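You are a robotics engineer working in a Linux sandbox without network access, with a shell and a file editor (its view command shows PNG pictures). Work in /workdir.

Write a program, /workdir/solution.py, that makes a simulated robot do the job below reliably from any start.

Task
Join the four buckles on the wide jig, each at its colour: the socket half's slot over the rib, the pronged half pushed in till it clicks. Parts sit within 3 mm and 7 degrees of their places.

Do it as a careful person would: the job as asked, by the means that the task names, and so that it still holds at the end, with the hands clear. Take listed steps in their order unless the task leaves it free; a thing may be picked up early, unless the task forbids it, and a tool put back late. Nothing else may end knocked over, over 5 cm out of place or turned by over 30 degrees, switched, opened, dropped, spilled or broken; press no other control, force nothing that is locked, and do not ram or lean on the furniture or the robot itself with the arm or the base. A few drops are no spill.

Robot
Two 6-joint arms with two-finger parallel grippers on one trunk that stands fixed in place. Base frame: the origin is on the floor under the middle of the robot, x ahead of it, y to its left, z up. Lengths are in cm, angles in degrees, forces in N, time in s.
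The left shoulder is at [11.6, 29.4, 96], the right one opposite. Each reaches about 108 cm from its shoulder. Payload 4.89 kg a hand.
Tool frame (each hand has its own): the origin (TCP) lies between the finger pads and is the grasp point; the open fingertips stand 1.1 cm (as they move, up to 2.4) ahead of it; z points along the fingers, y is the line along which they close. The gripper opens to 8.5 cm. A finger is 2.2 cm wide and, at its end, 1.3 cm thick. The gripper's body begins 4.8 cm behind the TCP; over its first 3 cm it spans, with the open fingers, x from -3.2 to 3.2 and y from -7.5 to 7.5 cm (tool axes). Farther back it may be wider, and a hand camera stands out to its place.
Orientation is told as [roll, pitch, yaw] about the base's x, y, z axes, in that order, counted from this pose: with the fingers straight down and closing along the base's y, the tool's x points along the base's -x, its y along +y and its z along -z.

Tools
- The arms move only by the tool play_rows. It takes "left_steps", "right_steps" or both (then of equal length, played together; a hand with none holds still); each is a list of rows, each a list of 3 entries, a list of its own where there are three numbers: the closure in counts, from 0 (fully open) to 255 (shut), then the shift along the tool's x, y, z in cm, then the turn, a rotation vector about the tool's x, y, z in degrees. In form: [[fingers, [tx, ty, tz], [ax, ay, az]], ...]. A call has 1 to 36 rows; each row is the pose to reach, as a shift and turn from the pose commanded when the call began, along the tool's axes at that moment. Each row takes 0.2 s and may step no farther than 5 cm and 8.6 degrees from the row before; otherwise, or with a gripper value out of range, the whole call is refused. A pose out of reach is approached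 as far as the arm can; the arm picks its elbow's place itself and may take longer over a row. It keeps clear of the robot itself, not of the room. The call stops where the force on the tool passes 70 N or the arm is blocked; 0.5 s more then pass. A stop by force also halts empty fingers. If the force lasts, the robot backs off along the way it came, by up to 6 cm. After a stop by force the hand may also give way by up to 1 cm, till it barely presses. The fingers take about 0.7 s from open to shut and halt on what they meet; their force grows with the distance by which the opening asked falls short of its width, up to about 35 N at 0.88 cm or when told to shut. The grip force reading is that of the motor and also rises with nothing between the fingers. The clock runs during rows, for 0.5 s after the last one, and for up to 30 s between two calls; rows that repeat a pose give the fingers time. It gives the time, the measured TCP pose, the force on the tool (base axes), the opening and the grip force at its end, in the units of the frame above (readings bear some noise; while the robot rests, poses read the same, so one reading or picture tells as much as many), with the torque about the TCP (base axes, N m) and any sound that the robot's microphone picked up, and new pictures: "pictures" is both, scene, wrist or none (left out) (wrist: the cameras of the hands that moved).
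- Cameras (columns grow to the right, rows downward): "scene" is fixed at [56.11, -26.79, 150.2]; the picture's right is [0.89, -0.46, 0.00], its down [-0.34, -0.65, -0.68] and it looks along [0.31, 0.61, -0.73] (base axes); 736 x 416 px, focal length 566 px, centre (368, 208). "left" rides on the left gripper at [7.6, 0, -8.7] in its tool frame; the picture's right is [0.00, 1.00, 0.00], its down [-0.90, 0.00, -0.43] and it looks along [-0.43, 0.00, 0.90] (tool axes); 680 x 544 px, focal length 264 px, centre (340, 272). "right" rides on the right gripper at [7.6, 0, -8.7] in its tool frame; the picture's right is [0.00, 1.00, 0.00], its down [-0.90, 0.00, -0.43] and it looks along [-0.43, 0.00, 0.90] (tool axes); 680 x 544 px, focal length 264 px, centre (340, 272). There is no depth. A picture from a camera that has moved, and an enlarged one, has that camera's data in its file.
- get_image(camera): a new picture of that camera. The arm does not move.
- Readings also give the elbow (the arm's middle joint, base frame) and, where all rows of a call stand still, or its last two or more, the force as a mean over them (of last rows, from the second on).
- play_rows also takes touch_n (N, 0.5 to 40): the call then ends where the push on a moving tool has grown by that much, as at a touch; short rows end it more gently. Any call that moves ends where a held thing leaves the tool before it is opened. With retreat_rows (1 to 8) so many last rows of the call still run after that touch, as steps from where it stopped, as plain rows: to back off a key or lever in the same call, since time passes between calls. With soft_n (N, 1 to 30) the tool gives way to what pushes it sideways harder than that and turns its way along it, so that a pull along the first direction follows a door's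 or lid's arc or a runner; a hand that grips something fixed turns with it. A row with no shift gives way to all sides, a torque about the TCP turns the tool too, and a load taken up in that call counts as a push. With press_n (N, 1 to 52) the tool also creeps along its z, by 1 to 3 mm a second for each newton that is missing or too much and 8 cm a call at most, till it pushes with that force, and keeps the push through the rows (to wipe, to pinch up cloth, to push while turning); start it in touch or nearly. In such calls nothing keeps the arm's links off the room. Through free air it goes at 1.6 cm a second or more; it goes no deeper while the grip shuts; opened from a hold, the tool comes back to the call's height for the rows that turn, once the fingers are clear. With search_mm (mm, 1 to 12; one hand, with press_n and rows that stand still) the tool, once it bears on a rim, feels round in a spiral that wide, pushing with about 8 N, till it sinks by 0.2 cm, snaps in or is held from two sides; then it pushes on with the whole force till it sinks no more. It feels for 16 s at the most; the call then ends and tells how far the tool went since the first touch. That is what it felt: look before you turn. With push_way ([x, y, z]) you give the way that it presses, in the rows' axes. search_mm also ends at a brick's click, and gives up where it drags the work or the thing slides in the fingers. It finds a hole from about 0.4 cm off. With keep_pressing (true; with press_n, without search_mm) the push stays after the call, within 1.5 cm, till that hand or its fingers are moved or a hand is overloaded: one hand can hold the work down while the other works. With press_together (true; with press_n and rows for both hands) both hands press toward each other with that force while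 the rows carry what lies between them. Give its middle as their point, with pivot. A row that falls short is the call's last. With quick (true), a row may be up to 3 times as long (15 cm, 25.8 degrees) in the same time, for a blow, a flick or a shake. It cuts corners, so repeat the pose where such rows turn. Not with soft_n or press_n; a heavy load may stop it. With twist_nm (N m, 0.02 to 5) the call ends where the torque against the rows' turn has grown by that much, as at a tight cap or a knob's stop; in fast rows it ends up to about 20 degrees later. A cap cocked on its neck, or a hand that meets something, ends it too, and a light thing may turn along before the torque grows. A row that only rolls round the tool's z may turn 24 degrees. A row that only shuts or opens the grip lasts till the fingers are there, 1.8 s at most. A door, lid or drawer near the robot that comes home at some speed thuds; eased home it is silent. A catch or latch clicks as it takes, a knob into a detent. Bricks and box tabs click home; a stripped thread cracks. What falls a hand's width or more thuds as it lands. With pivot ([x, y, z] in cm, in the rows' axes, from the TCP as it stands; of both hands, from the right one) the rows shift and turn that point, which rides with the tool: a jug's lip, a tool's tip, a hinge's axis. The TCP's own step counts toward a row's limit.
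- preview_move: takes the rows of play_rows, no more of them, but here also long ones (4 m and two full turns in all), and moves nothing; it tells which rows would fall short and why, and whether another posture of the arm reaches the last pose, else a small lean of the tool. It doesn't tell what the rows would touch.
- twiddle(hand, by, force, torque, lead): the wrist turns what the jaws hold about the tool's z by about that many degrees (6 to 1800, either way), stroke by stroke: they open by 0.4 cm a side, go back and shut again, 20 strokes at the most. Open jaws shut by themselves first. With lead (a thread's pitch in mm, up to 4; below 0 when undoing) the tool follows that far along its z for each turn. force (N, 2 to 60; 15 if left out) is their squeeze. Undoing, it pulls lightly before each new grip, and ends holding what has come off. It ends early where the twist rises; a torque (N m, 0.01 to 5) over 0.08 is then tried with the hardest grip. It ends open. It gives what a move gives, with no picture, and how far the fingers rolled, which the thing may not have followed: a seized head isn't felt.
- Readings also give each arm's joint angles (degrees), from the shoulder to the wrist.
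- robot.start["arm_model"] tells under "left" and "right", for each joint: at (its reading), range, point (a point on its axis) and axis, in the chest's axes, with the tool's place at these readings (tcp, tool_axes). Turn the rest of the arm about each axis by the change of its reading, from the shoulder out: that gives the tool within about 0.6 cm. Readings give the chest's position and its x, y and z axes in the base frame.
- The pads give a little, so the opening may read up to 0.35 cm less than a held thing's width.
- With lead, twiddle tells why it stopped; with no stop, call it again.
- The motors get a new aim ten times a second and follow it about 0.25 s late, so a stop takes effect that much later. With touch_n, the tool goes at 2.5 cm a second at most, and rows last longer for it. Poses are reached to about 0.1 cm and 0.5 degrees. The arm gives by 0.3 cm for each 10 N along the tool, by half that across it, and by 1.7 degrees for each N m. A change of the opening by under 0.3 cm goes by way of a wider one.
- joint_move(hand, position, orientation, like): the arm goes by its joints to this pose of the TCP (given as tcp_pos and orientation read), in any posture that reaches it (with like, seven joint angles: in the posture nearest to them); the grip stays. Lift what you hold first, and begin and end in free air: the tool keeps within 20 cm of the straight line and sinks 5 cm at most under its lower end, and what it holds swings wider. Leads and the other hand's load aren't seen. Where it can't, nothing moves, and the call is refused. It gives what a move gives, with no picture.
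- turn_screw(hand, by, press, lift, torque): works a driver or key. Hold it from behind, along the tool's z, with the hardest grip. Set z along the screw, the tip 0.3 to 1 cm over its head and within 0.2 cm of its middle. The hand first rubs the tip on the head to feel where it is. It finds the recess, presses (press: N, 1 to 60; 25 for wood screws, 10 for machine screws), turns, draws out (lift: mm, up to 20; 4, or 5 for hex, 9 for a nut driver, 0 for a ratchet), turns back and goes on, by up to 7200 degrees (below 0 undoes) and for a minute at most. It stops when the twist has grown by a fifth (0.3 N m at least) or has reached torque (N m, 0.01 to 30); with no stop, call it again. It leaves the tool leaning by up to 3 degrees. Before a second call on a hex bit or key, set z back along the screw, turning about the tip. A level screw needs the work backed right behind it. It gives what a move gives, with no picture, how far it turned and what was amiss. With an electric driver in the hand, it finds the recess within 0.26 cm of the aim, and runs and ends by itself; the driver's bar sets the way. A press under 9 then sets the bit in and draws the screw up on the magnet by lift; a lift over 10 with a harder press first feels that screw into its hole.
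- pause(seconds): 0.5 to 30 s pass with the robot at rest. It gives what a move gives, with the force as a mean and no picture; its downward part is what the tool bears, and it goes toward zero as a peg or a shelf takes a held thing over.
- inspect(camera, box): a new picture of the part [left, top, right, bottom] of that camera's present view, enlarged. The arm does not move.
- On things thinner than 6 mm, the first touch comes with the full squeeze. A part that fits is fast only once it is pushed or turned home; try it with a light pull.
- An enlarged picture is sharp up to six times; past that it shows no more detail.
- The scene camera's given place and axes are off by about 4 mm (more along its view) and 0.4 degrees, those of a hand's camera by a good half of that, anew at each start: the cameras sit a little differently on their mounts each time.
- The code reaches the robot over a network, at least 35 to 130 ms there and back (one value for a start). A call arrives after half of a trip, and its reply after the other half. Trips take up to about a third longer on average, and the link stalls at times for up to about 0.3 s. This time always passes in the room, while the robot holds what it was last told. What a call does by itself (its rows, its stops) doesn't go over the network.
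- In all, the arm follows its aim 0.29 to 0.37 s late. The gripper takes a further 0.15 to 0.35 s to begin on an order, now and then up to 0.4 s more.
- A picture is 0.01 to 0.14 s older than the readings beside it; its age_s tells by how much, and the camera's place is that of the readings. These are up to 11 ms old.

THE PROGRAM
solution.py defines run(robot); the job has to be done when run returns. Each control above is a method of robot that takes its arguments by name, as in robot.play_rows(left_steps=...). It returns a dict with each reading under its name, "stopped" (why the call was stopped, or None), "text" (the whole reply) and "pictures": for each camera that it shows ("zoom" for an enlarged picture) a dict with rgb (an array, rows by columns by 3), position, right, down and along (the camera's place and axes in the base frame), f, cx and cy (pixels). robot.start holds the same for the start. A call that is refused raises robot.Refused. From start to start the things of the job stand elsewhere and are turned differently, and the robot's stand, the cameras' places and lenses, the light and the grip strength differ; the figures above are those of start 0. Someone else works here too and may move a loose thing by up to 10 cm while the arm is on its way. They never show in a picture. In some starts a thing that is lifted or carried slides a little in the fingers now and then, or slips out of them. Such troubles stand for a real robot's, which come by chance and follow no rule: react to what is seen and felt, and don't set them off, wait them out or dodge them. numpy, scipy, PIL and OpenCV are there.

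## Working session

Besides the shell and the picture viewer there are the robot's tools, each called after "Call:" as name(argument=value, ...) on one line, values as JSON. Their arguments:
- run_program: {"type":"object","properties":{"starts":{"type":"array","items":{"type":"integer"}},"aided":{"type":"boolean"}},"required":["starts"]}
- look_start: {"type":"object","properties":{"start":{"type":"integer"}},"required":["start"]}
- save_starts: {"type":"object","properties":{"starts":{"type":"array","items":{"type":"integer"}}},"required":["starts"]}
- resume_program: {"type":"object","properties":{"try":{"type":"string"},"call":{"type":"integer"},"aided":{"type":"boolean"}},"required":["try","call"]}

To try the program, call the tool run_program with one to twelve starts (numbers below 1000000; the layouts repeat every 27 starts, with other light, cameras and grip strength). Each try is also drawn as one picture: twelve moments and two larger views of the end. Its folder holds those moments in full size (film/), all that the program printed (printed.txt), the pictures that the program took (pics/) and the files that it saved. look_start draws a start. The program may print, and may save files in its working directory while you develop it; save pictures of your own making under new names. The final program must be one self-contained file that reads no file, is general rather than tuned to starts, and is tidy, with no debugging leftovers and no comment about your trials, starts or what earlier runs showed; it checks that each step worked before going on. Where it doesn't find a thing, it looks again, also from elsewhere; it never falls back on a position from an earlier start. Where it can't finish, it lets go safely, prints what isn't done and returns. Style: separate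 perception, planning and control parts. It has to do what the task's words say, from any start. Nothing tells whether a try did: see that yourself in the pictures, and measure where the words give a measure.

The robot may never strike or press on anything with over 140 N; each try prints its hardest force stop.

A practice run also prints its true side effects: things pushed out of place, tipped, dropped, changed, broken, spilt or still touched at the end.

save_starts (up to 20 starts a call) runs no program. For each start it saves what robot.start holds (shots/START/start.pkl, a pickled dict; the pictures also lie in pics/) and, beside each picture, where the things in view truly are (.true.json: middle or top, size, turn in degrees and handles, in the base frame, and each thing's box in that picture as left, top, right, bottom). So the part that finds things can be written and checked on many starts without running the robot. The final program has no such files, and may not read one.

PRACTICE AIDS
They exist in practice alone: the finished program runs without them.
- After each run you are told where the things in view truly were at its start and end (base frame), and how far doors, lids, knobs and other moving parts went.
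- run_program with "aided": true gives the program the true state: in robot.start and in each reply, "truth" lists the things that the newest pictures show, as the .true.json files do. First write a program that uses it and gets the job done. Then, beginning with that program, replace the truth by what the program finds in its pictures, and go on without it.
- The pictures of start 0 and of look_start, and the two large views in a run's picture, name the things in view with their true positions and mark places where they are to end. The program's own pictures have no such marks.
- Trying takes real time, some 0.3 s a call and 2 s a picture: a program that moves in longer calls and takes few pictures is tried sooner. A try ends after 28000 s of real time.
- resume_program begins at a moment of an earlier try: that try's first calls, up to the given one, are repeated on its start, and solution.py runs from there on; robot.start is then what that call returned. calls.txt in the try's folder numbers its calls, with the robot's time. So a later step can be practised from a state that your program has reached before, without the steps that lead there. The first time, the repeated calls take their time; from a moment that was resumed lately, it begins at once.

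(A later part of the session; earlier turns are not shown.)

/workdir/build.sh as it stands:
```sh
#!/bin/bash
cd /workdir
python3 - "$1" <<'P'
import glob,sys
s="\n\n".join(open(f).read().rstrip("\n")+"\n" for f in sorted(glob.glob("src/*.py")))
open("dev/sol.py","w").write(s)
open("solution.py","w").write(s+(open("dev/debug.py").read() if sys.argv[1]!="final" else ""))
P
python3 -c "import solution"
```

Call:
run_program(starts=[402,412,413,414,415,416,417,418,419,420,421,422])

```text
start 402: the program ran to its end; ended at 335 s after 180 calls; force stops 0; side effects: none; picture: runs/021_start402/film.png
truly, at the start (base frame, cm): buckle socket half middle [79.4, -34.4, 74.6], turned -153.0 degrees; buckle socket half middle [103.1, -21.4, 74.6], turned -132.0 degrees; buckle socket half middle [71.4, -37.9, 74.6], turned -134.0 degrees; buckle socket half middle [87.2, -24.4, 74.6], turned -132.0 degrees; buckle prong half middle [88.0, -16.1, 74.6], turned -127.0 degrees; buckle prong half middle [64.9, -42.5, 74.6], turned -104.0 degrees; buckle prong half middle [91.6, -7.9, 74.6], turned -114.0 degrees; buckle prong half middle [74.5, -24.4, 74.6], turned -141.0 degrees; large lock plunger middle [49.3, -54.5, 76.1], turned -135.0 degrees; large lock spring middle [52.4, -57.6, 75.7], turned -135.0 degrees; large lock shell middle [55.6, -60.9, 76.4], turned -135.0 degrees; large lock plunger middle [44.0, -59.8, 76.1], turned -135.0 degrees; large lock spring middle [47.1, -62.9, 75.7], turned -135.0 degrees; lock parts board middle [47.1, -62.9, 75.6], turned -135.0 degrees; large lock shell middle [50.3, -66.2, 76.4], turned -135.0 degrees; large lock plunger middle [38.7, -65.1, 76.1], turned -135.0 degrees
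truly, at the end (base frame, cm): buckle socket half middle [100.8, -32.5, 75.6], turned -135.0 degrees; buckle socket half middle [96.0, -37.2, 75.6], turned -135.0 degrees; buckle socket half middle [90.7, -42.1, 75.6], turned -135.0 degrees; buckle socket half middle [85.1, -47.5, 75.6], turned -135.0 degrees; buckle prong half middle [99.2, -30.9, 75.6], turned -135.0 degrees; buckle prong half middle [94.3, -35.6, 75.6], turned -135.0 degrees; buckle prong half middle [89.1, -40.5, 75.6], turned -135.0 degrees; buckle prong half middle [83.5, -45.9, 75.6], turned -135.0 degrees; leaflet middle [107.0, -53.2, 87.3], turned -124.0 degrees
All four buckles are joined.

start 412: the program ran to its end; ended at 331 s after 177 calls; force stops 0; side effects: none; picture: runs/021_start412/film.png
truly, at the start (base frame, cm): buckle socket half middle [81.6, -33.3, 74.6], turned -142.0 degrees; buckle socket half middle [102.3, -17.0, 74.6], turned -108.0 degrees; buckle socket half middle [71.2, -43.1, 74.6], turned -171.0 degrees; buckle socket half middle [83.5, -25.1, 74.6], turned -131.0 degrees; buckle prong half middle [82.5, -14.6, 74.6], turned -146.0 degrees; buckle prong half middle [60.9, -41.3, 74.6], turned -131.0 degrees; buckle prong half middle [88.0, -10.1, 74.6], turned -115.0 degrees; buckle prong half middle [71.6, -22.2, 74.6], turned -144.0 degrees; large lock shell middle [55.6, -60.9, 76.4], turned -135.0 degrees; large lock plunger middle [49.3, -54.5, 76.1], turned -135.0 degrees; large lock shell middle [50.3, -66.2, 76.4], turned -135.0 degrees; large lock spring middle [47.1, -62.9, 75.7], turned -135.0 degrees; large lock plunger middle [44.0, -59.8, 76.1], turned -135.0 degrees; lock parts board middle [47.1, -62.9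, 75.6], turned -135.0 degrees; large lock shell middle [45.0, -71.5, 76.4], turned -135.0 degrees; large lock spring middle [41.8, -68.2, 75.7], turned -135.0 degrees
truly, at the end (base frame, cm): buckle socket half middle [100.9, -32.5, 75.6], turned -135.0 degrees; buckle socket half middle [95.9, -37.2, 75.6], turned -135.0 degrees; buckle socket half middle [90.7, -42.2, 75.6], turned -135.0 degrees; buckle socket half middle [85.0, -47.6, 75.6], turned -135.0 degrees; buckle prong half middle [99.2, -30.9, 75.6], turned -135.0 degrees; buckle prong half middle [94.3, -35.6, 75.6], turned -135.0 degrees; buckle prong half middle [89.1, -40.5, 75.6], turned -135.0 degrees; buckle prong half middle [83.4, -46.0, 75.6], turned -135.0 degrees; leaflet middle [107.8, -50.1, 87.3], turned -128.0 degrees
black socket half: it is no longer where it was seen
All four buckles are joined.

start 413: the program ran to its end; ended at 350 s after 199 calls; force stops 0; side effects: none; picture: runs/021_start413/film.png
truly, at the start (base frame, cm): buckle socket half middle [77.4, 18.8, 74.6], turned -49.0 degrees; buckle socket half middle [83.8, 48.6, 74.6], turned -78.0 degrees; buckle socket half middle [88.2, 5.5, 74.6], turned -94.0 degrees; buckle socket half middle [79.8, 32.2, 74.6], turned -82.0 degrees; buckle prong half middle [67.2, 30.3, 74.6], turned -84.0 degrees; buckle prong half middle [67.5, 13.3, 74.6], turned -117.0 degrees; buckle prong half middle [66.7, 39.4, 74.6], turned -53.0 degrees; buckle prong half middle [68.6, 22.0, 74.6], turned -79.0 degrees; large lock plunger middle [73.4, -13.7, 76.1], turned -90.0 degrees; large lock plunger middle [73.4, -21.2, 76.1], turned -90.0 degrees; large lock shell middle [82.4, -13.7, 76.4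], turned -90.0 degrees
truly, at the end (base frame, cm): buckle socket half middle [94.3, 38.3, 75.6], turned -90.0 degrees; buckle socket half middle [94.2, 31.5, 75.6], turned -90.0 degrees; buckle socket half middle [94.0, 24.2, 75.6], turned -90.0 degrees; buckle socket half middle [93.8, 16.5, 75.6], turned -90.0 degrees; buckle prong half middle [92.0, 38.3, 75.6], turned -90.0 degrees; buckle prong half middle [91.9, 31.5, 75.6], turned -90.0 degrees; buckle prong half middle [91.7, 24.2, 75.6], turned -90.0 degrees; buckle prong half middle [91.5, 16.5, 75.6], turned -90.0 degrees; leaflet middle [113.8, 29.0, 87.3], turned -86.0 degrees
blue pronged half: the arm was stopped: stopped in row 11 (left hand): the held thing left the tool; the comma
All four buckles are joined.

start 414: the program ran to its end; ended at 336 s after 189 calls; force stops 0; side effects: none; picture: runs/021_start414/film.png
truly, at the start (base frame, cm): buckle socket half middle [79.8, -26.7, 74.6], turned -146.0 degrees; buckle socket half middle [100.5, -11.2, 74.6], turned -118.0 degrees; buckle socket half middle [75.0, -42.6, 74.6], turned -130.0 degrees; buckle socket half middle [85.6, -21.7, 74.6], turned -139.0 degrees; buckle prong half middle [92.3, -16.6, 74.6], turned -139.0 degrees; buckle prong half middle [63.4, -30.6, 74.6], turned -132.0 degrees; buckle prong half middle [89.6, -7.4, 74.6], turned -134.0 degrees; buckle prong half middle [73.0, -22.2, 74.6], turned -142.0 degrees; large lock plunger middle [52.8, -51.0, 76.1], turned -135.0 degrees; large lock plunger middle [47.5, -56.3, 76.1], turned -135.0 degrees; large lock shell middle [59.2, -57.3, 76.4], turned -135.0 degrees; large lock spring middle [50.6, -59.4, 75.7], turned -135.0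 degrees; large lock shell middle [53.9, -62.7, 76.4], turned -135.0 degrees; lock parts board middle [50.6, -59.4, 75.6], turned -135.0 degrees; large lock plunger middle [42.2, -61.6, 76.1], turned -135.0 degrees; large lock spring middle [45.3, -64.7, 75.7], turned -135.0 degrees
truly, at the end (base frame, cm): buckle socket half middle [104.3, -29.0, 75.6], turned -135.0 degrees; buckle socket half middle [99.4, -33.7, 75.6], turned -135.0 degrees; buckle socket half middle [94.2, -38.6, 75.6], turned -135.0 degrees; buckle socket half middle [88.6, -44.0, 75.6], turned -135.0 degrees; buckle prong half middle [102.7, -27.4, 75.6], turned -135.0 degrees; buckle prong half middle [97.8, -32.1, 75.6], turned -135.0 degrees; buckle prong half middle [92.6, -37.0, 75.6], turned -135.0 degrees; buckle prong half middle [87.0, -42.4, 75.6], turned -135.0 degrees; leaflet middle [115.5, -44.9, 87.3], turned -137.0 degrees
blue pronged half: the fingers met something on their way down
All four buckles are joined.

start 415: the program ran to its end; ended at 326 s after 166 calls; force stops 0; side effects: none; picture: runs/021_start415/film.png
truly, at the start (base frame, cm): buckle socket half middle [85.5, -28.9, 74.6], turned -107.0 degrees; buckle socket half middle [95.9, -10.5, 74.6], turned -134.0 degrees; buckle socket half middle [73.7, -34.4, 74.6], turned -157.0 degrees; buckle socket half middle [89.5, -20.8, 74.6], turned -111.0 degrees; buckle prong half middle [84.1, -13.7, 74.6], turned -129.0 degrees; buckle prong half middle [63.5, -36.0, 74.6], turned -137.0 degrees; buckle prong half middle [87.7, -7.1, 74.6], turned -146.0 degrees; buckle prong half middle [74.3, -21.4, 74.6], turned -152.0 degrees; large lock plunger middle [52.8, -51.0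, 76.1], turned -135.0 degrees; large lock spring middle [55.9, -54.1, 75.7], turned -135.0 degrees; large lock shell middle [59.2, -57.3, 76.4], turned -135.0 degrees; large lock plunger middle [47.5, -56.3, 76.1], turned -135.0 degrees; large lock spring middle [50.6, -59.4, 75.7], turned -135.0 degrees; large lock shell middle [53.9, -62.7, 76.4], turned -135.0 degrees; lock parts board middle [50.6, -59.4, 75.6], turned -135.0 degrees; large lock plunger middle [42.2, -61.6, 76.1], turned -135.0 degrees
truly, at the end (base frame, cm): buckle socket half middle [104.3, -29.0, 75.6], turned -135.0 degrees; buckle socket half middle [99.4, -33.7, 75.6], turned -135.0 degrees; buckle socket half middle [94.3, -38.6, 75.6], turned -135.0 degrees; buckle socket half middle [88.6, -44.0, 75.6], turned -135.0 degrees; buckle prong half middle [102.7, -27.4, 75.6], turned -135.0 degrees; buckle prong half middle [97.8, -32.1, 75.6], turned -135.0 degrees; buckle prong half middle [92.6, -37.0, 75.6], turned -135.0 degrees; buckle prong half middle [87.0, -42.4, 75.6], turned -135.0 degrees; leaflet middle [109.2, -51.6, 87.3], turned -126.0 degrees
All four buckles are joined.

start 416: the program ran to its end; ended at 320 s after 177 calls; force stops 0; side effects: none; picture: runs/021_start416/film.png
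truly, at the start (base frame, cm): buckle socket half middle [77.3, -36.0, 74.6], turned -143.0 degrees; buckle socket half middle [100.3, -16.7, 74.6], turned -139.0 degrees; buckle socket half middle [73.9, -48.8, 74.6], turned -168.0 degrees; buckle socket half middle [86.7, -24.2, 74.6], turned -130.0 degrees; buckle prong half middle [76.4, -19.7, 74.6], turned -163.0 degrees; buckle prong half middle [65.0, -41.7, 74.6], turned -168.0 degrees; buckle prong half middle [88.3, -8.8, 74.6], turned -166.0 degrees; buckle prong half middle [71.6, -26.0, 74.6], turned -145.0 degrees; large lock shell middle [55.6, -60.9, 76.4], turned -135.0 degrees; large lock plunger middle [49.3, -54.5, 76.1], turned -135.0 degrees; large lock shell middle [50.3, -66.2, 76.4], turned -135.0 degrees; large lock spring middle [47.1, -62.9, 75.7], turned -135.0 degrees; large lock plunger middle [44.0, -59.8, 76.1], turned -135.0 degrees; lock parts board middle [47.1, -62.9, 75.6], turned -135.0 degrees; large lock shell middle [45.0, -71.5, 76.4], turned -135.0 degrees; large lock spring middle [41.8, -68.2, 75.7], turned -135.0 degrees
truly, at the end (base frame, cm): buckle socket half middle [100.8, -32.5, 75.6], turned -135.0 degrees; buckle socket half middle [96.0, -37.2, 75.6], turned -135.0 degrees; buckle socket half middle [90.7, -42.1, 75.6], turned -135.0 degrees; buckle socket half middle [85.0, -47.6, 75.6], turned -135.0 degrees; buckle prong half middle [99.2, -30.9, 75.6], turned -135.0 degrees; buckle prong half middle [94.4, -35.5, 75.6], turned -135.0 degrees; buckle prong half middle [89.1, -40.5, 75.6], turned -135.0 degrees; buckle prong half middle [83.4, -46.0, 75.6], turned -135.0 degrees
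black pronged half: it is not between the fingers
All four buckles are joined.

start 417: the program ran to its end; ended at 301 s after 166 calls; force stops 0; side effects: none; picture: runs/021_start417/film.png
truly, at the start (base frame, cm): buckle socket half middle [77.2, -33.0, 74.6], turned -142.0 degrees; buckle socket half middle [91.8, -21.1, 74.6], turned -134.0 degrees; buckle socket half middle [71.7, -38.3, 74.6], turned -103.0 degrees; buckle socket half middle [85.9, -25.5, 74.6], turned -138.0 degrees; buckle prong half middle [87.8, -14.4, 74.6], turned -108.0 degrees; buckle prong half middle [62.5, -41.5, 74.6], turned -148.0 degrees; buckle prong half middle [96.8, -12.5, 74.6], turned -119.0 degrees; buckle prong half middle [72.9, -23.4, 74.6], turned -146.0 degrees; large lock plunger middle [49.3, -54.5, 76.1], turned -135.0 degrees; large lock plunger middle [44.0, -59.8, 76.1], turned -135.0 degrees; large lock shell middle [55.6, -60.9, 76.4], turned -135.0 degrees; large lock spring middle [47.1, -62.9, 75.7], turned -135.0 degrees; lock parts board middle [47.1, -62.9, 75.6], turned -135.0 degrees; large lock shell middle [50.3, -66.2, 76.4], turned -135.0 degrees; large lock plunger middle [38.7, -65.1, 76.1], turned -135.0 degrees; large lock spring middle [41.8, -68.2, 75.7], turned -135.0 degrees
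truly, at the end (base frame, cm): buckle socket half middle [100.8, -32.5, 75.6], turned -135.0 degrees; buckle socket half middle [95.9, -37.2, 75.6], turned -135.0 degrees; buckle socket half middle [90.7, -42.2, 75.6], turned -135.0 degrees; buckle socket half middle [85.0, -47.6, 75.6], turned -135.0 degrees; buckle prong half middle [99.2, -30.9, 75.6], turned -135.0 degrees; buckle prong half middle [94.3, -35.6, 75.6], turned -135.0 degrees; buckle prong half middle [89.0, -40.6, 75.6], turned -135.0 degrees; buckle prong half middle [83.4, -46.0, 75.6], turned -135.0 degrees; leaflet middle [105.3, -51.2, 87.3], turned -135.0 degrees
All four buckles are joined.

start 418: the program ran to its end; ended at 344 s after 186 calls; force stops 0; side effects: none; picture: runs/021_start418/film.png
truly, at the start (base frame, cm): buckle socket half middle [80.1, 23.2, 74.6], turned -68.0 degrees; buckle socket half middle [86.2, 45.3, 74.6], turned -84.0 degrees; buckle socket half middle [76.9, 8.6, 74.6], turned -66.0 degrees; buckle socket half middle [80.8, 30.5, 74.6], turned -96.0 degrees; buckle prong half middle [80.3, 39.1, 74.6], turned -102.0 degrees; buckle prong half middle [67.9, 9.5, 74.6], turned -105.0 degrees; buckle prong half middle [68.5, 40.2, 74.6], turned -109.0 degrees; buckle prong half middle [70.5, 21.1, 74.6], turned -95.0 degrees; large lock plunger middle [73.4, -13.7, 76.1], turned -90.0 degrees; large lock plunger middle [73.4, -21.2, 76.1], turned -90.0 degrees; large lock shell middle [82.4, -13.7, 76.4], turned -90.0 degrees; lock parts board middle [77.8, -21.2, 75.6], turned -90.0 degrees; large lock plunger middle [73.4, -28.7, 76.1], turned -90.0 degrees; large lock shell middle [82.4, -21.2, 76.4], turned -90.0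 degrees
truly, at the end (base frame, cm): buckle socket half middle [94.3, 38.3, 75.6], turned -90.0 degrees; buckle socket half middle [94.2, 31.4, 75.6], turned -90.0 degrees; buckle socket half middle [94.0, 24.3, 75.6], turned -90.0 degrees; buckle socket half middle [93.8, 16.5, 75.6], turned -90.0 degrees; buckle prong half middle [92.0, 38.3, 75.6], turned -90.0 degrees; buckle prong half middle [91.9, 31.4, 75.6], turned -90.0 degrees; buckle prong half middle [91.7, 24.3, 75.6], turned -90.0 degrees; buckle prong half middle [91.5, 16.5, 75.6], turned -90.0 degrees; leaflet middle [109.9, 31.8, 87.3], turned -81.0 degrees; large lock plunger middle [73.4, -13.7, 76.1], turned -90.0 degrees; large lock plunger middle [73.4, -21.2, 76.1], turned -90.0 degrees; large lock plunger middle [73.4, -28.7, 76.1], turned -90.0 degrees
blue socket half: it is no longer where it was seen
black socket half: it is not between the fingers
All four buckles are joined.

start 419: the program ran to its end; ended at 325 s after 180 calls; force stops 0; side effects: none; picture: runs/021_start419/film.png
truly, at the start (base frame, cm): buckle socket half middle [71.3, -39.8, 74.6], turned -111.0 degrees; buckle socket half middle [82.9, -27.0, 74.6], turned -122.0 degrees; buckle socket half middle [65.4, -49.1, 74.6], turned -133.0 degrees; buckle socket half middle [78.2, -34.9, 74.6], turned -134.0 degrees; buckle prong half middle [70.8, -26.9, 74.6], turned -107.0 degrees; buckle prong half middle [56.7, -40.6, 74.6], turned -124.0 degrees; buckle prong half middle [90.9, -21.6, 74.6], turned -121.0 degrees; buckle prong half middle [65.4, -32.1, 74.6], turned -142.0 degrees; large lock plunger middle [42.2, -61.6, 76.1], turned -135.0 degrees; large lock spring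 middle [45.3, -64.7, 75.7], turned -135.0 degrees; large lock shell middle [48.6, -68.0, 76.4], turned -135.0 degrees; large lock plunger middle [36.9, -66.9, 76.1], turned -135.0 degrees; large lock spring middle [40.0, -70.0, 75.7], turned -135.0 degrees; lock parts board middle [40.0, -70.0, 75.6], turned -135.0 degrees; large lock shell middle [43.3, -73.3, 76.4], turned -135.0 degrees; large lock plunger middle [31.6, -72.2, 76.1], turned -135.0 degrees
truly, at the end (base frame, cm): buckle socket half middle [93.8, -39.6, 75.6], turned -135.0 degrees; buckle socket half middle [88.8, -44.3, 75.6], turned -135.0 degrees; buckle socket half middle [83.7, -49.2, 75.6], turned -135.0 degrees; buckle socket half middle [78.0, -54.6, 75.6], turned -135.0 degrees; buckle prong half middle [92.1, -37.9, 75.6], turned -135.0 degrees; buckle prong half middle [87.2, -42.7, 75.6], turned -135.0 degrees; buckle prong half middle [82.0, -47.6, 75.6], turned -135.0 degrees; buckle prong half middle [76.4, -53.0, 75.6], turned -135.0 degrees
All four buckles are joined.

start 420: the program ran to its end; ended at 471 s after 257 calls; force stops 0; side effects: none; picture: runs/021_start420/film.png
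truly, at the start (base frame, cm): buckle socket half middle [66.7, -45.2, 74.6], turned -143.0 degrees; buckle socket half middle [83.7, -23.2, 74.6], turned -119.0 degrees; buckle socket half middle [60.5, -50.1, 74.6], turned -97.0 degrees; buckle socket half middle [78.0, -36.4, 74.6], turned -133.0 degrees; buckle prong half middle [74.2, -23.2, 74.6], turned -112.0 degrees; buckle prong half middle [55.0, -37.7, 74.6], turned -140.0 degrees; buckle prong half middle [93.0, -20.0, 74.6], turned -124.0 degrees; buckle prong half middle [64.7, -31.7, 74.6], turned -158.0 degrees; large lock plunger middle [42.2, -61.6, 76.1], turned -135.0 degrees; large lock plunger middle [36.9, -66.9, 76.1], turned -135.0 degrees; large lock shell middle [48.6, -68.0, 76.4], turned -135.0 degrees; large lock spring middle [40.0, -70.0, 75.7], turned -135.0 degrees; lock parts board middle [40.0, -70.0, 75.6], turned -135.0 degrees; large lock shell middle [43.3, -73.3, 76.4], turned -135.0 degrees; large lock plunger middle [31.6, -72.2, 76.1], turned -135.0 degrees
truly, at the end (base frame, cm): buckle socket half middle [93.8, -39.5, 75.6], turned -135.0 degrees; buckle socket half middle [88.9, -44.3, 75.6], turned -135.0 degrees; buckle socket half middle [83.6, -49.2, 75.6], turned -135.0 degrees; buckle socket half middle [77.9, -54.7, 75.6], turned -135.0 degrees; buckle prong half middle [92.2, -37.9, 75.6], turned -135.0 degrees; buckle prong half middle [87.3, -42.6, 75.6], turned -135.0 degrees; buckle prong half middle [82.0, -47.6, 75.6], turned -135.0 degrees; buckle prong half middle [76.3, -53.1, 75.6], turned -135.0 degrees; leaflet middle [98.6, -59.7, 87.3], turned -135.0 degrees
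blue socket half: the arm was stopped: stopped in row 7 (right hand): the held thing left the tool; the comman
black pronged half: the arm was stopped: stopped in row 11 (right hand): the held thing left the tool; the com
black pronged half: the arm was stopped: stopped in row 7 (right hand): the held thing left the tool; the comm
All four buckles are joined.

start 421: the program ran to its end; ended at 315 s after 166 calls; force stops 0; side effects: none; picture: runs/021_start421/film.png
truly, at the start (base frame, cm): buckle socket half middle [74.8, -33.8, 74.6], turned -131.0 degrees; buckle socket half middle [101.2, -23.7, 74.6], turned -129.0 degrees; buckle socket half middle [73.5, -51.6, 74.6], turned -113.0 degrees; buckle socket half middle [83.7, -27.0, 74.6], turned -121.0 degrees; buckle prong half middle [79.0, -17.0, 74.6], turned -131.0 degrees; buckle prong half middle [65.4, -34.6, 74.6], turned -156.0 degrees; buckle prong half middle [87.6, -10.4, 74.6], turned -125.0 degrees; buckle prong half middle [69.9, -23.5, 74.6], turned -129.0 degrees; large lock plunger middle [49.3, -54.5, 76.1], turned -135.0 degrees; large lock spring middle [52.4, -57.6, 75.7], turned -135.0 degrees; large lock shell middle [55.6, -60.9, 76.4], turned -135.0 degrees; large lock plunger middle [44.0, -59.8, 76.1], turned -135.0 degrees; large lock spring middle [47.1, -62.9, 75.7], turned -135.0 degrees; large lock shell middle [50.3, -66.2, 76.4], turned -135.0 degrees; lock parts board middle [47.1, -62.9, 75.6], turned -135.0 degrees; large lock plunger middle [38.7, -65.1, 76.1], turned -135.0 degrees
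truly, at the end (base frame, cm): buckle socket half middle [100.8, -32.5, 75.6], turned -135.0 degrees; buckle socket half middle [95.9, -37.2, 75.6], turned -135.0 degrees; buckle socket half middle [90.7, -42.2, 75.6], turned -135.0 degrees; buckle socket half middle [85.1, -47.5, 75.6], turned -135.0 degrees; buckle prong half middle [99.2, -30.8, 75.6], turned -135.0 degrees; buckle prong half middle [94.3, -35.6, 75.6], turned -135.0 degrees; buckle prong half middle [89.1, -40.5, 75.6], turned -135.0 degrees; buckle prong half middle [83.5, -45.9, 75.6], turned -135.0 degrees; leaflet middle [109.2, -47.3, 87.3], turned -129.0 degrees
All four buckles are joined.

start 422: the program ran to its end; ended at 387 s after 187 calls; force stops 0; side effects: none; picture: runs/021_start422/film.png
truly, at the start (base frame, cm): buckle socket half middle [77.6, -30.9, 74.6], turned -123.0 degrees; buckle socket half middle [105.9, -21.7, 74.6], turned -109.0 degrees; buckle socket half middle [74.8, -39.4, 74.6], turned -159.0 degrees; buckle socket half middle [85.5, -28.8, 74.6], turned -144.0 degrees; buckle prong half middle [81.8, -12.8, 74.6], turned -107.0 degrees; buckle prong half middle [61.3, -41.8, 74.6], turned -112.0 degrees; buckle prong half middle [93.2, -9.8, 74.6], turned -118.0 degrees; buckle prong half middle [72.8, -22.7, 74.6], turned -124.0 degrees; large lock plunger middle [49.3, -54.5, 76.1], turned -135.0 degrees; large lock shell middle [55.6, -60.9, 76.4], turned -135.0 degrees; large lock plunger middle [44.0, -59.8, 76.1], turned -135.0 degrees; large lock shell middle [50.3, -66.2, 76.4], turned -135.0 degrees; lock parts board middle [47.1, -62.9, 75.6], turned -135.0 degrees; large lock plunger middle [38.7, -65.1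, 76.1], turned -135.0 degrees; large lock spring middle [41.8, -68.2, 75.7], turned -135.0 degrees; large lock shell middle [45.0, -71.5, 76.4], turned -135.0 degrees
truly, at the end (base frame, cm): buckle socket half middle [100.8, -32.5, 75.6], turned -135.0 degrees; buckle socket half middle [96.0, -37.2, 75.6], turned -135.0 degrees; buckle socket half middle [90.6, -42.2, 75.6], turned -135.0 degrees; buckle socket half middle [85.1, -47.5, 75.6], turned -135.0 degrees; buckle prong half middle [99.2, -30.9, 75.6], turned -135.0 degrees; buckle prong half middle [94.3, -35.6, 75.6], turned -135.0 degrees; buckle prong half middle [89.0, -40.6, 75.6], turned -135.0 degrees; buckle prong half middle [83.5, -45.9, 75.6], turned -135.0 degrees; leaflet middle [108.0, -46.9, 87.3], turned -127.0 degrees
black socket half: it is not between the fingers
All four buckles are joined.
```

```bash
cd /workdir && grep -n -B5 -A12 "met something" runs/021_start414/log.txt | cut -c1-190; echo; grep -h "^calib" runs/021_*/log.txt | tr '\n' ';'; echo; echo "snaps: $(for f in runs/021_*/log.txt; do grep -c 'heard=snap' $f; done | tr '\n' ' ')"; grep -h "stop=" runs/021_*/log.txt | sed 's/t=[0-9.]*//; s/F=.*//; s/row [0-9]*//; s/; the commanded.*heard/ heard/' | cut -c1-110| sort | uniq -c; grep "slide False\| False \[" runs/021_*/log.txt | cut -c1-170; echo low checks; grep -h "   check" runs/021_*/log.txt | awk '{print $(NF-1)*$NF, $3,$4}' | sort -n | head -4; echo low held;  grep -h "   held" runs/021_*/log.txt | awk '{print $(NF-1), $0}' | sort -n | head -4; echo sights; grep "sight" runs/021_*/log.txt | cut -c10-170 | head -20
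```

```text
48-   slide True [0.09, 0.04, -0.03] [0.1, 0.4, -0.1] F [-8.4, -0.7, 1.4]
49-   check v21 red pronged half True [0.06, 0.01, 0.0] [0.0, 0.0, -0.1] sup 1.0 1.0
50-   examine v22 blue pronged half [-29.26, -19.18, 0.0] [0.0, 0.0, 3.3] moved [-0.03, 0.11, 0.0] [0.0, 0.0, -0.0]
51-t=193.2 == blue pronged half 180/-20/c0.0 final
52-     t=197.3 stop=TOUCH heard= F=[0.3, 0.7, 1.4]
53:blue pronged half: the fingers met something on their way down
54-   check v23 red socket half True [0.08, -0.03, 0.0] [0.0, 0.0, 0.0] sup 0.84 1.0
55-   check v23 red pronged half True [-0.02, 0.0, 0.0] [0.0, 0.0, -0.0] sup 1.0 1.0
56-   check v24 blue socket half True [0.05, -0.05, 0.0] [0.0, 0.0, -0.2] sup 0.96 1.0
57-   check v25 black socket half True [0.07, 0.04, 0.0] [0.0, 0.0, -0.1] sup 0.97 1.0
58-   check v26 orange socket half True [0.11, 0.01, 0.0] [0.0, 0.0, 0.1] sup 0.99 1.0
59-  survey blue pronged half [-27.8, -24.75, 0.0] [0.0, 0.0, -7.9]
60-  survey black pronged half [-27.26, 15.58, 0.0] [0.0, 0.0, 0.7]
61-  survey orange pronged half [-28.74, -6.52, 0.0] [0.0, 0.0, -6.9]
62-   examine v29 blue pronged half [-27.88, -24.61, 0.0] [0.0, 0.0, -7.8] moved [-0.1, 0.13, 0.0] [0.0, 0.0, 0.0]
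63-t=221.3 == blue pronged half 180/-20/c0.0 final
64-   picked op 3.92 off [0.0, -0.0, 0.04]
65-   held v30 [-0.02, -0.02, -0.03] [0.2, 0.5, 0.4] sup 0.97 0.88

calib 0.98 0.86 5;calib 1.0 0.87 5;calib 1.0 0.86 5;calib 0.99 0.92 4;calib 0.97 0.92 4;calib 1.0 0.87 5;calib 1.0 0.87 5;calib 0.98 0.87 5;calib 0.99 0.86 5;calib 1.0 0.86 5;calib 0.99 0.87 5;calib 0.95 0.86 5;
snaps: 4 4 4 4 4 4 4 4 4 4 4 4 
     48       stop=None heard=snap 
     51       stop=TOUCH heard= 
      1       stop=stopped in  (left hand): the held thing left the tool heard= 
      3       stop=stopped in  (right hand): the held thing left the tool heard= 
low checks
0.79 black socket
0.8 black socket
0.8 black socket
0.8 orange socket
low held
0.93    held v26 [-0.03, 0.09, -0.1] [-0.2, 0.2, -0.9] sup 0.93 0.87
0.94    held v23 [-0.07, -0.03, -0.08] [-0.0, 0.2, -0.2] sup 0.94 0.88
0.95    held v21 [-0.01, -0.03, -0.06] [-0.0, 0.4, -0.2] sup 0.95 0.87
0.95    held v24 [0.02, 0.03, 0.03] [0.2, -0.6, -0.0] sup 0.95 0.89
sights
start412/log.txt:      sight v14 black socket half []
start413/log.txt:      sight v7 orange pronged half [('T', 0.87, 1.0), ('T', 0.87, 1.0), ('L', 0.87, 0.86), ('L', 0.87, 0.84)]
start413/log.txt:      sight v29 blue pronged half [('T', 0.91, 1.0), ('T', 0.91, 1.0), ('L', 0.91, 0.82), ('L', 0.91, 0.82)]
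start413/log.txt:      sight v29 orange pronged half [('T', 0.88, 1.0), ('T', 0.88, 1.0), ('L', 0.88, 0.86), ('L', 0.88, 0.86)]
start413/log.txt:      sight v30 blue pronged half [('T', 0.85, 1.0), ('L', 0.85, 0.63), ('T', 0.53, 0.65), ('T', 0.57, 0.6)]
start415/log.txt:      sight v13 black socket half [('T', 0.94, 0.88), ('L', 0.94, 0.82), ('T', 0.78, 0.64), ('T', 0.67, 0.49)]
start418/log.txt:      sight v11 blue socket half []
start418/log.txt:      sight v22 orange pronged half [('T', 0.89, 1.0), ('T', 0.89, 1.0), ('L', 0.89, 0.88), ('L', 0.89, 0.85)]
start420/log.txt:      sight v7 red pronged half [('T', 0.93, 0.99), ('L', 0.93, 0.78), ('T', 0.61, 0.63), ('L', 0.75, 0.39)]
start420/log.txt:      sight v14 blue socket half [('T', 0.92, 0.98), ('L', 0.92, 0.62), ('T', 0.77, 0.59), ('L', 0.77, 0.52)]
start420/log.txt:      sight v14 red pronged half [('T', 0.92, 1.0), ('L', 0.92, 0.79)]
start420/log.txt:      sight v15 blue socket half [('T', 0.9, 1.0), ('L', 0.9, 0.52), ('T', 0.76, 0.62), ('L', 0.76, 0.45)]
start420/log.txt:      sight v16 blue socket half [('T', 0.87, 1.0), ('T', 0.77, 0.69), ('L', 0.87, 0.45), ('T', 0.69, 0.58)]
start421/log.txt:      sight v7 red pronged half [('T', 0.86, 1.0), ('L', 0.86, 0.85), ('L', 0.7, 0.39), ('L', 0.7, 0.38)]
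start422/log.txt:      sight v7 blue socket half [('T', 0.91, 0.79), ('L', 0.91, 0.71), ('T', 0.88, 0.58), ('L', 0.88, 0.51)]
start422/log.txt:      sight v7 black socket half [('T', 0.93, 0.86), ('L', 0.93, 0.85), ('T', 0.87, 0.58), ('L', 0.87, 0.54)]
start422/log.txt:      sight v7 blue pronged half [('T', 0.89, 0.82), ('L', 0.89, 0.78), ('L', 0.7, 0.37), ('T', 0.7, 0.35)]
start422/log.txt:      sight v7 orange pronged half [('T', 0.86, 0.92), ('T', 0.86, 0.91), ('L', 0.86, 0.78), ('L', 0.86, 0.77)]
start422/log.txt:      sight v18 blue pronged half [('T', 0.89, 0.82), ('L', 0.89, 0.78), ('L', 0.61, 0.45), ('T', 0.61, 0.42)]
```

```bash
cd /workdir && ./build.sh final && cp solution.py dev/final_v2.py && md5sum solution.py && grep -c "_log\|pickle\|INJECT\|open(" solution.py
```

```text
7d791826f02dc74deb5a22b36e977f98  solution.py
0
```

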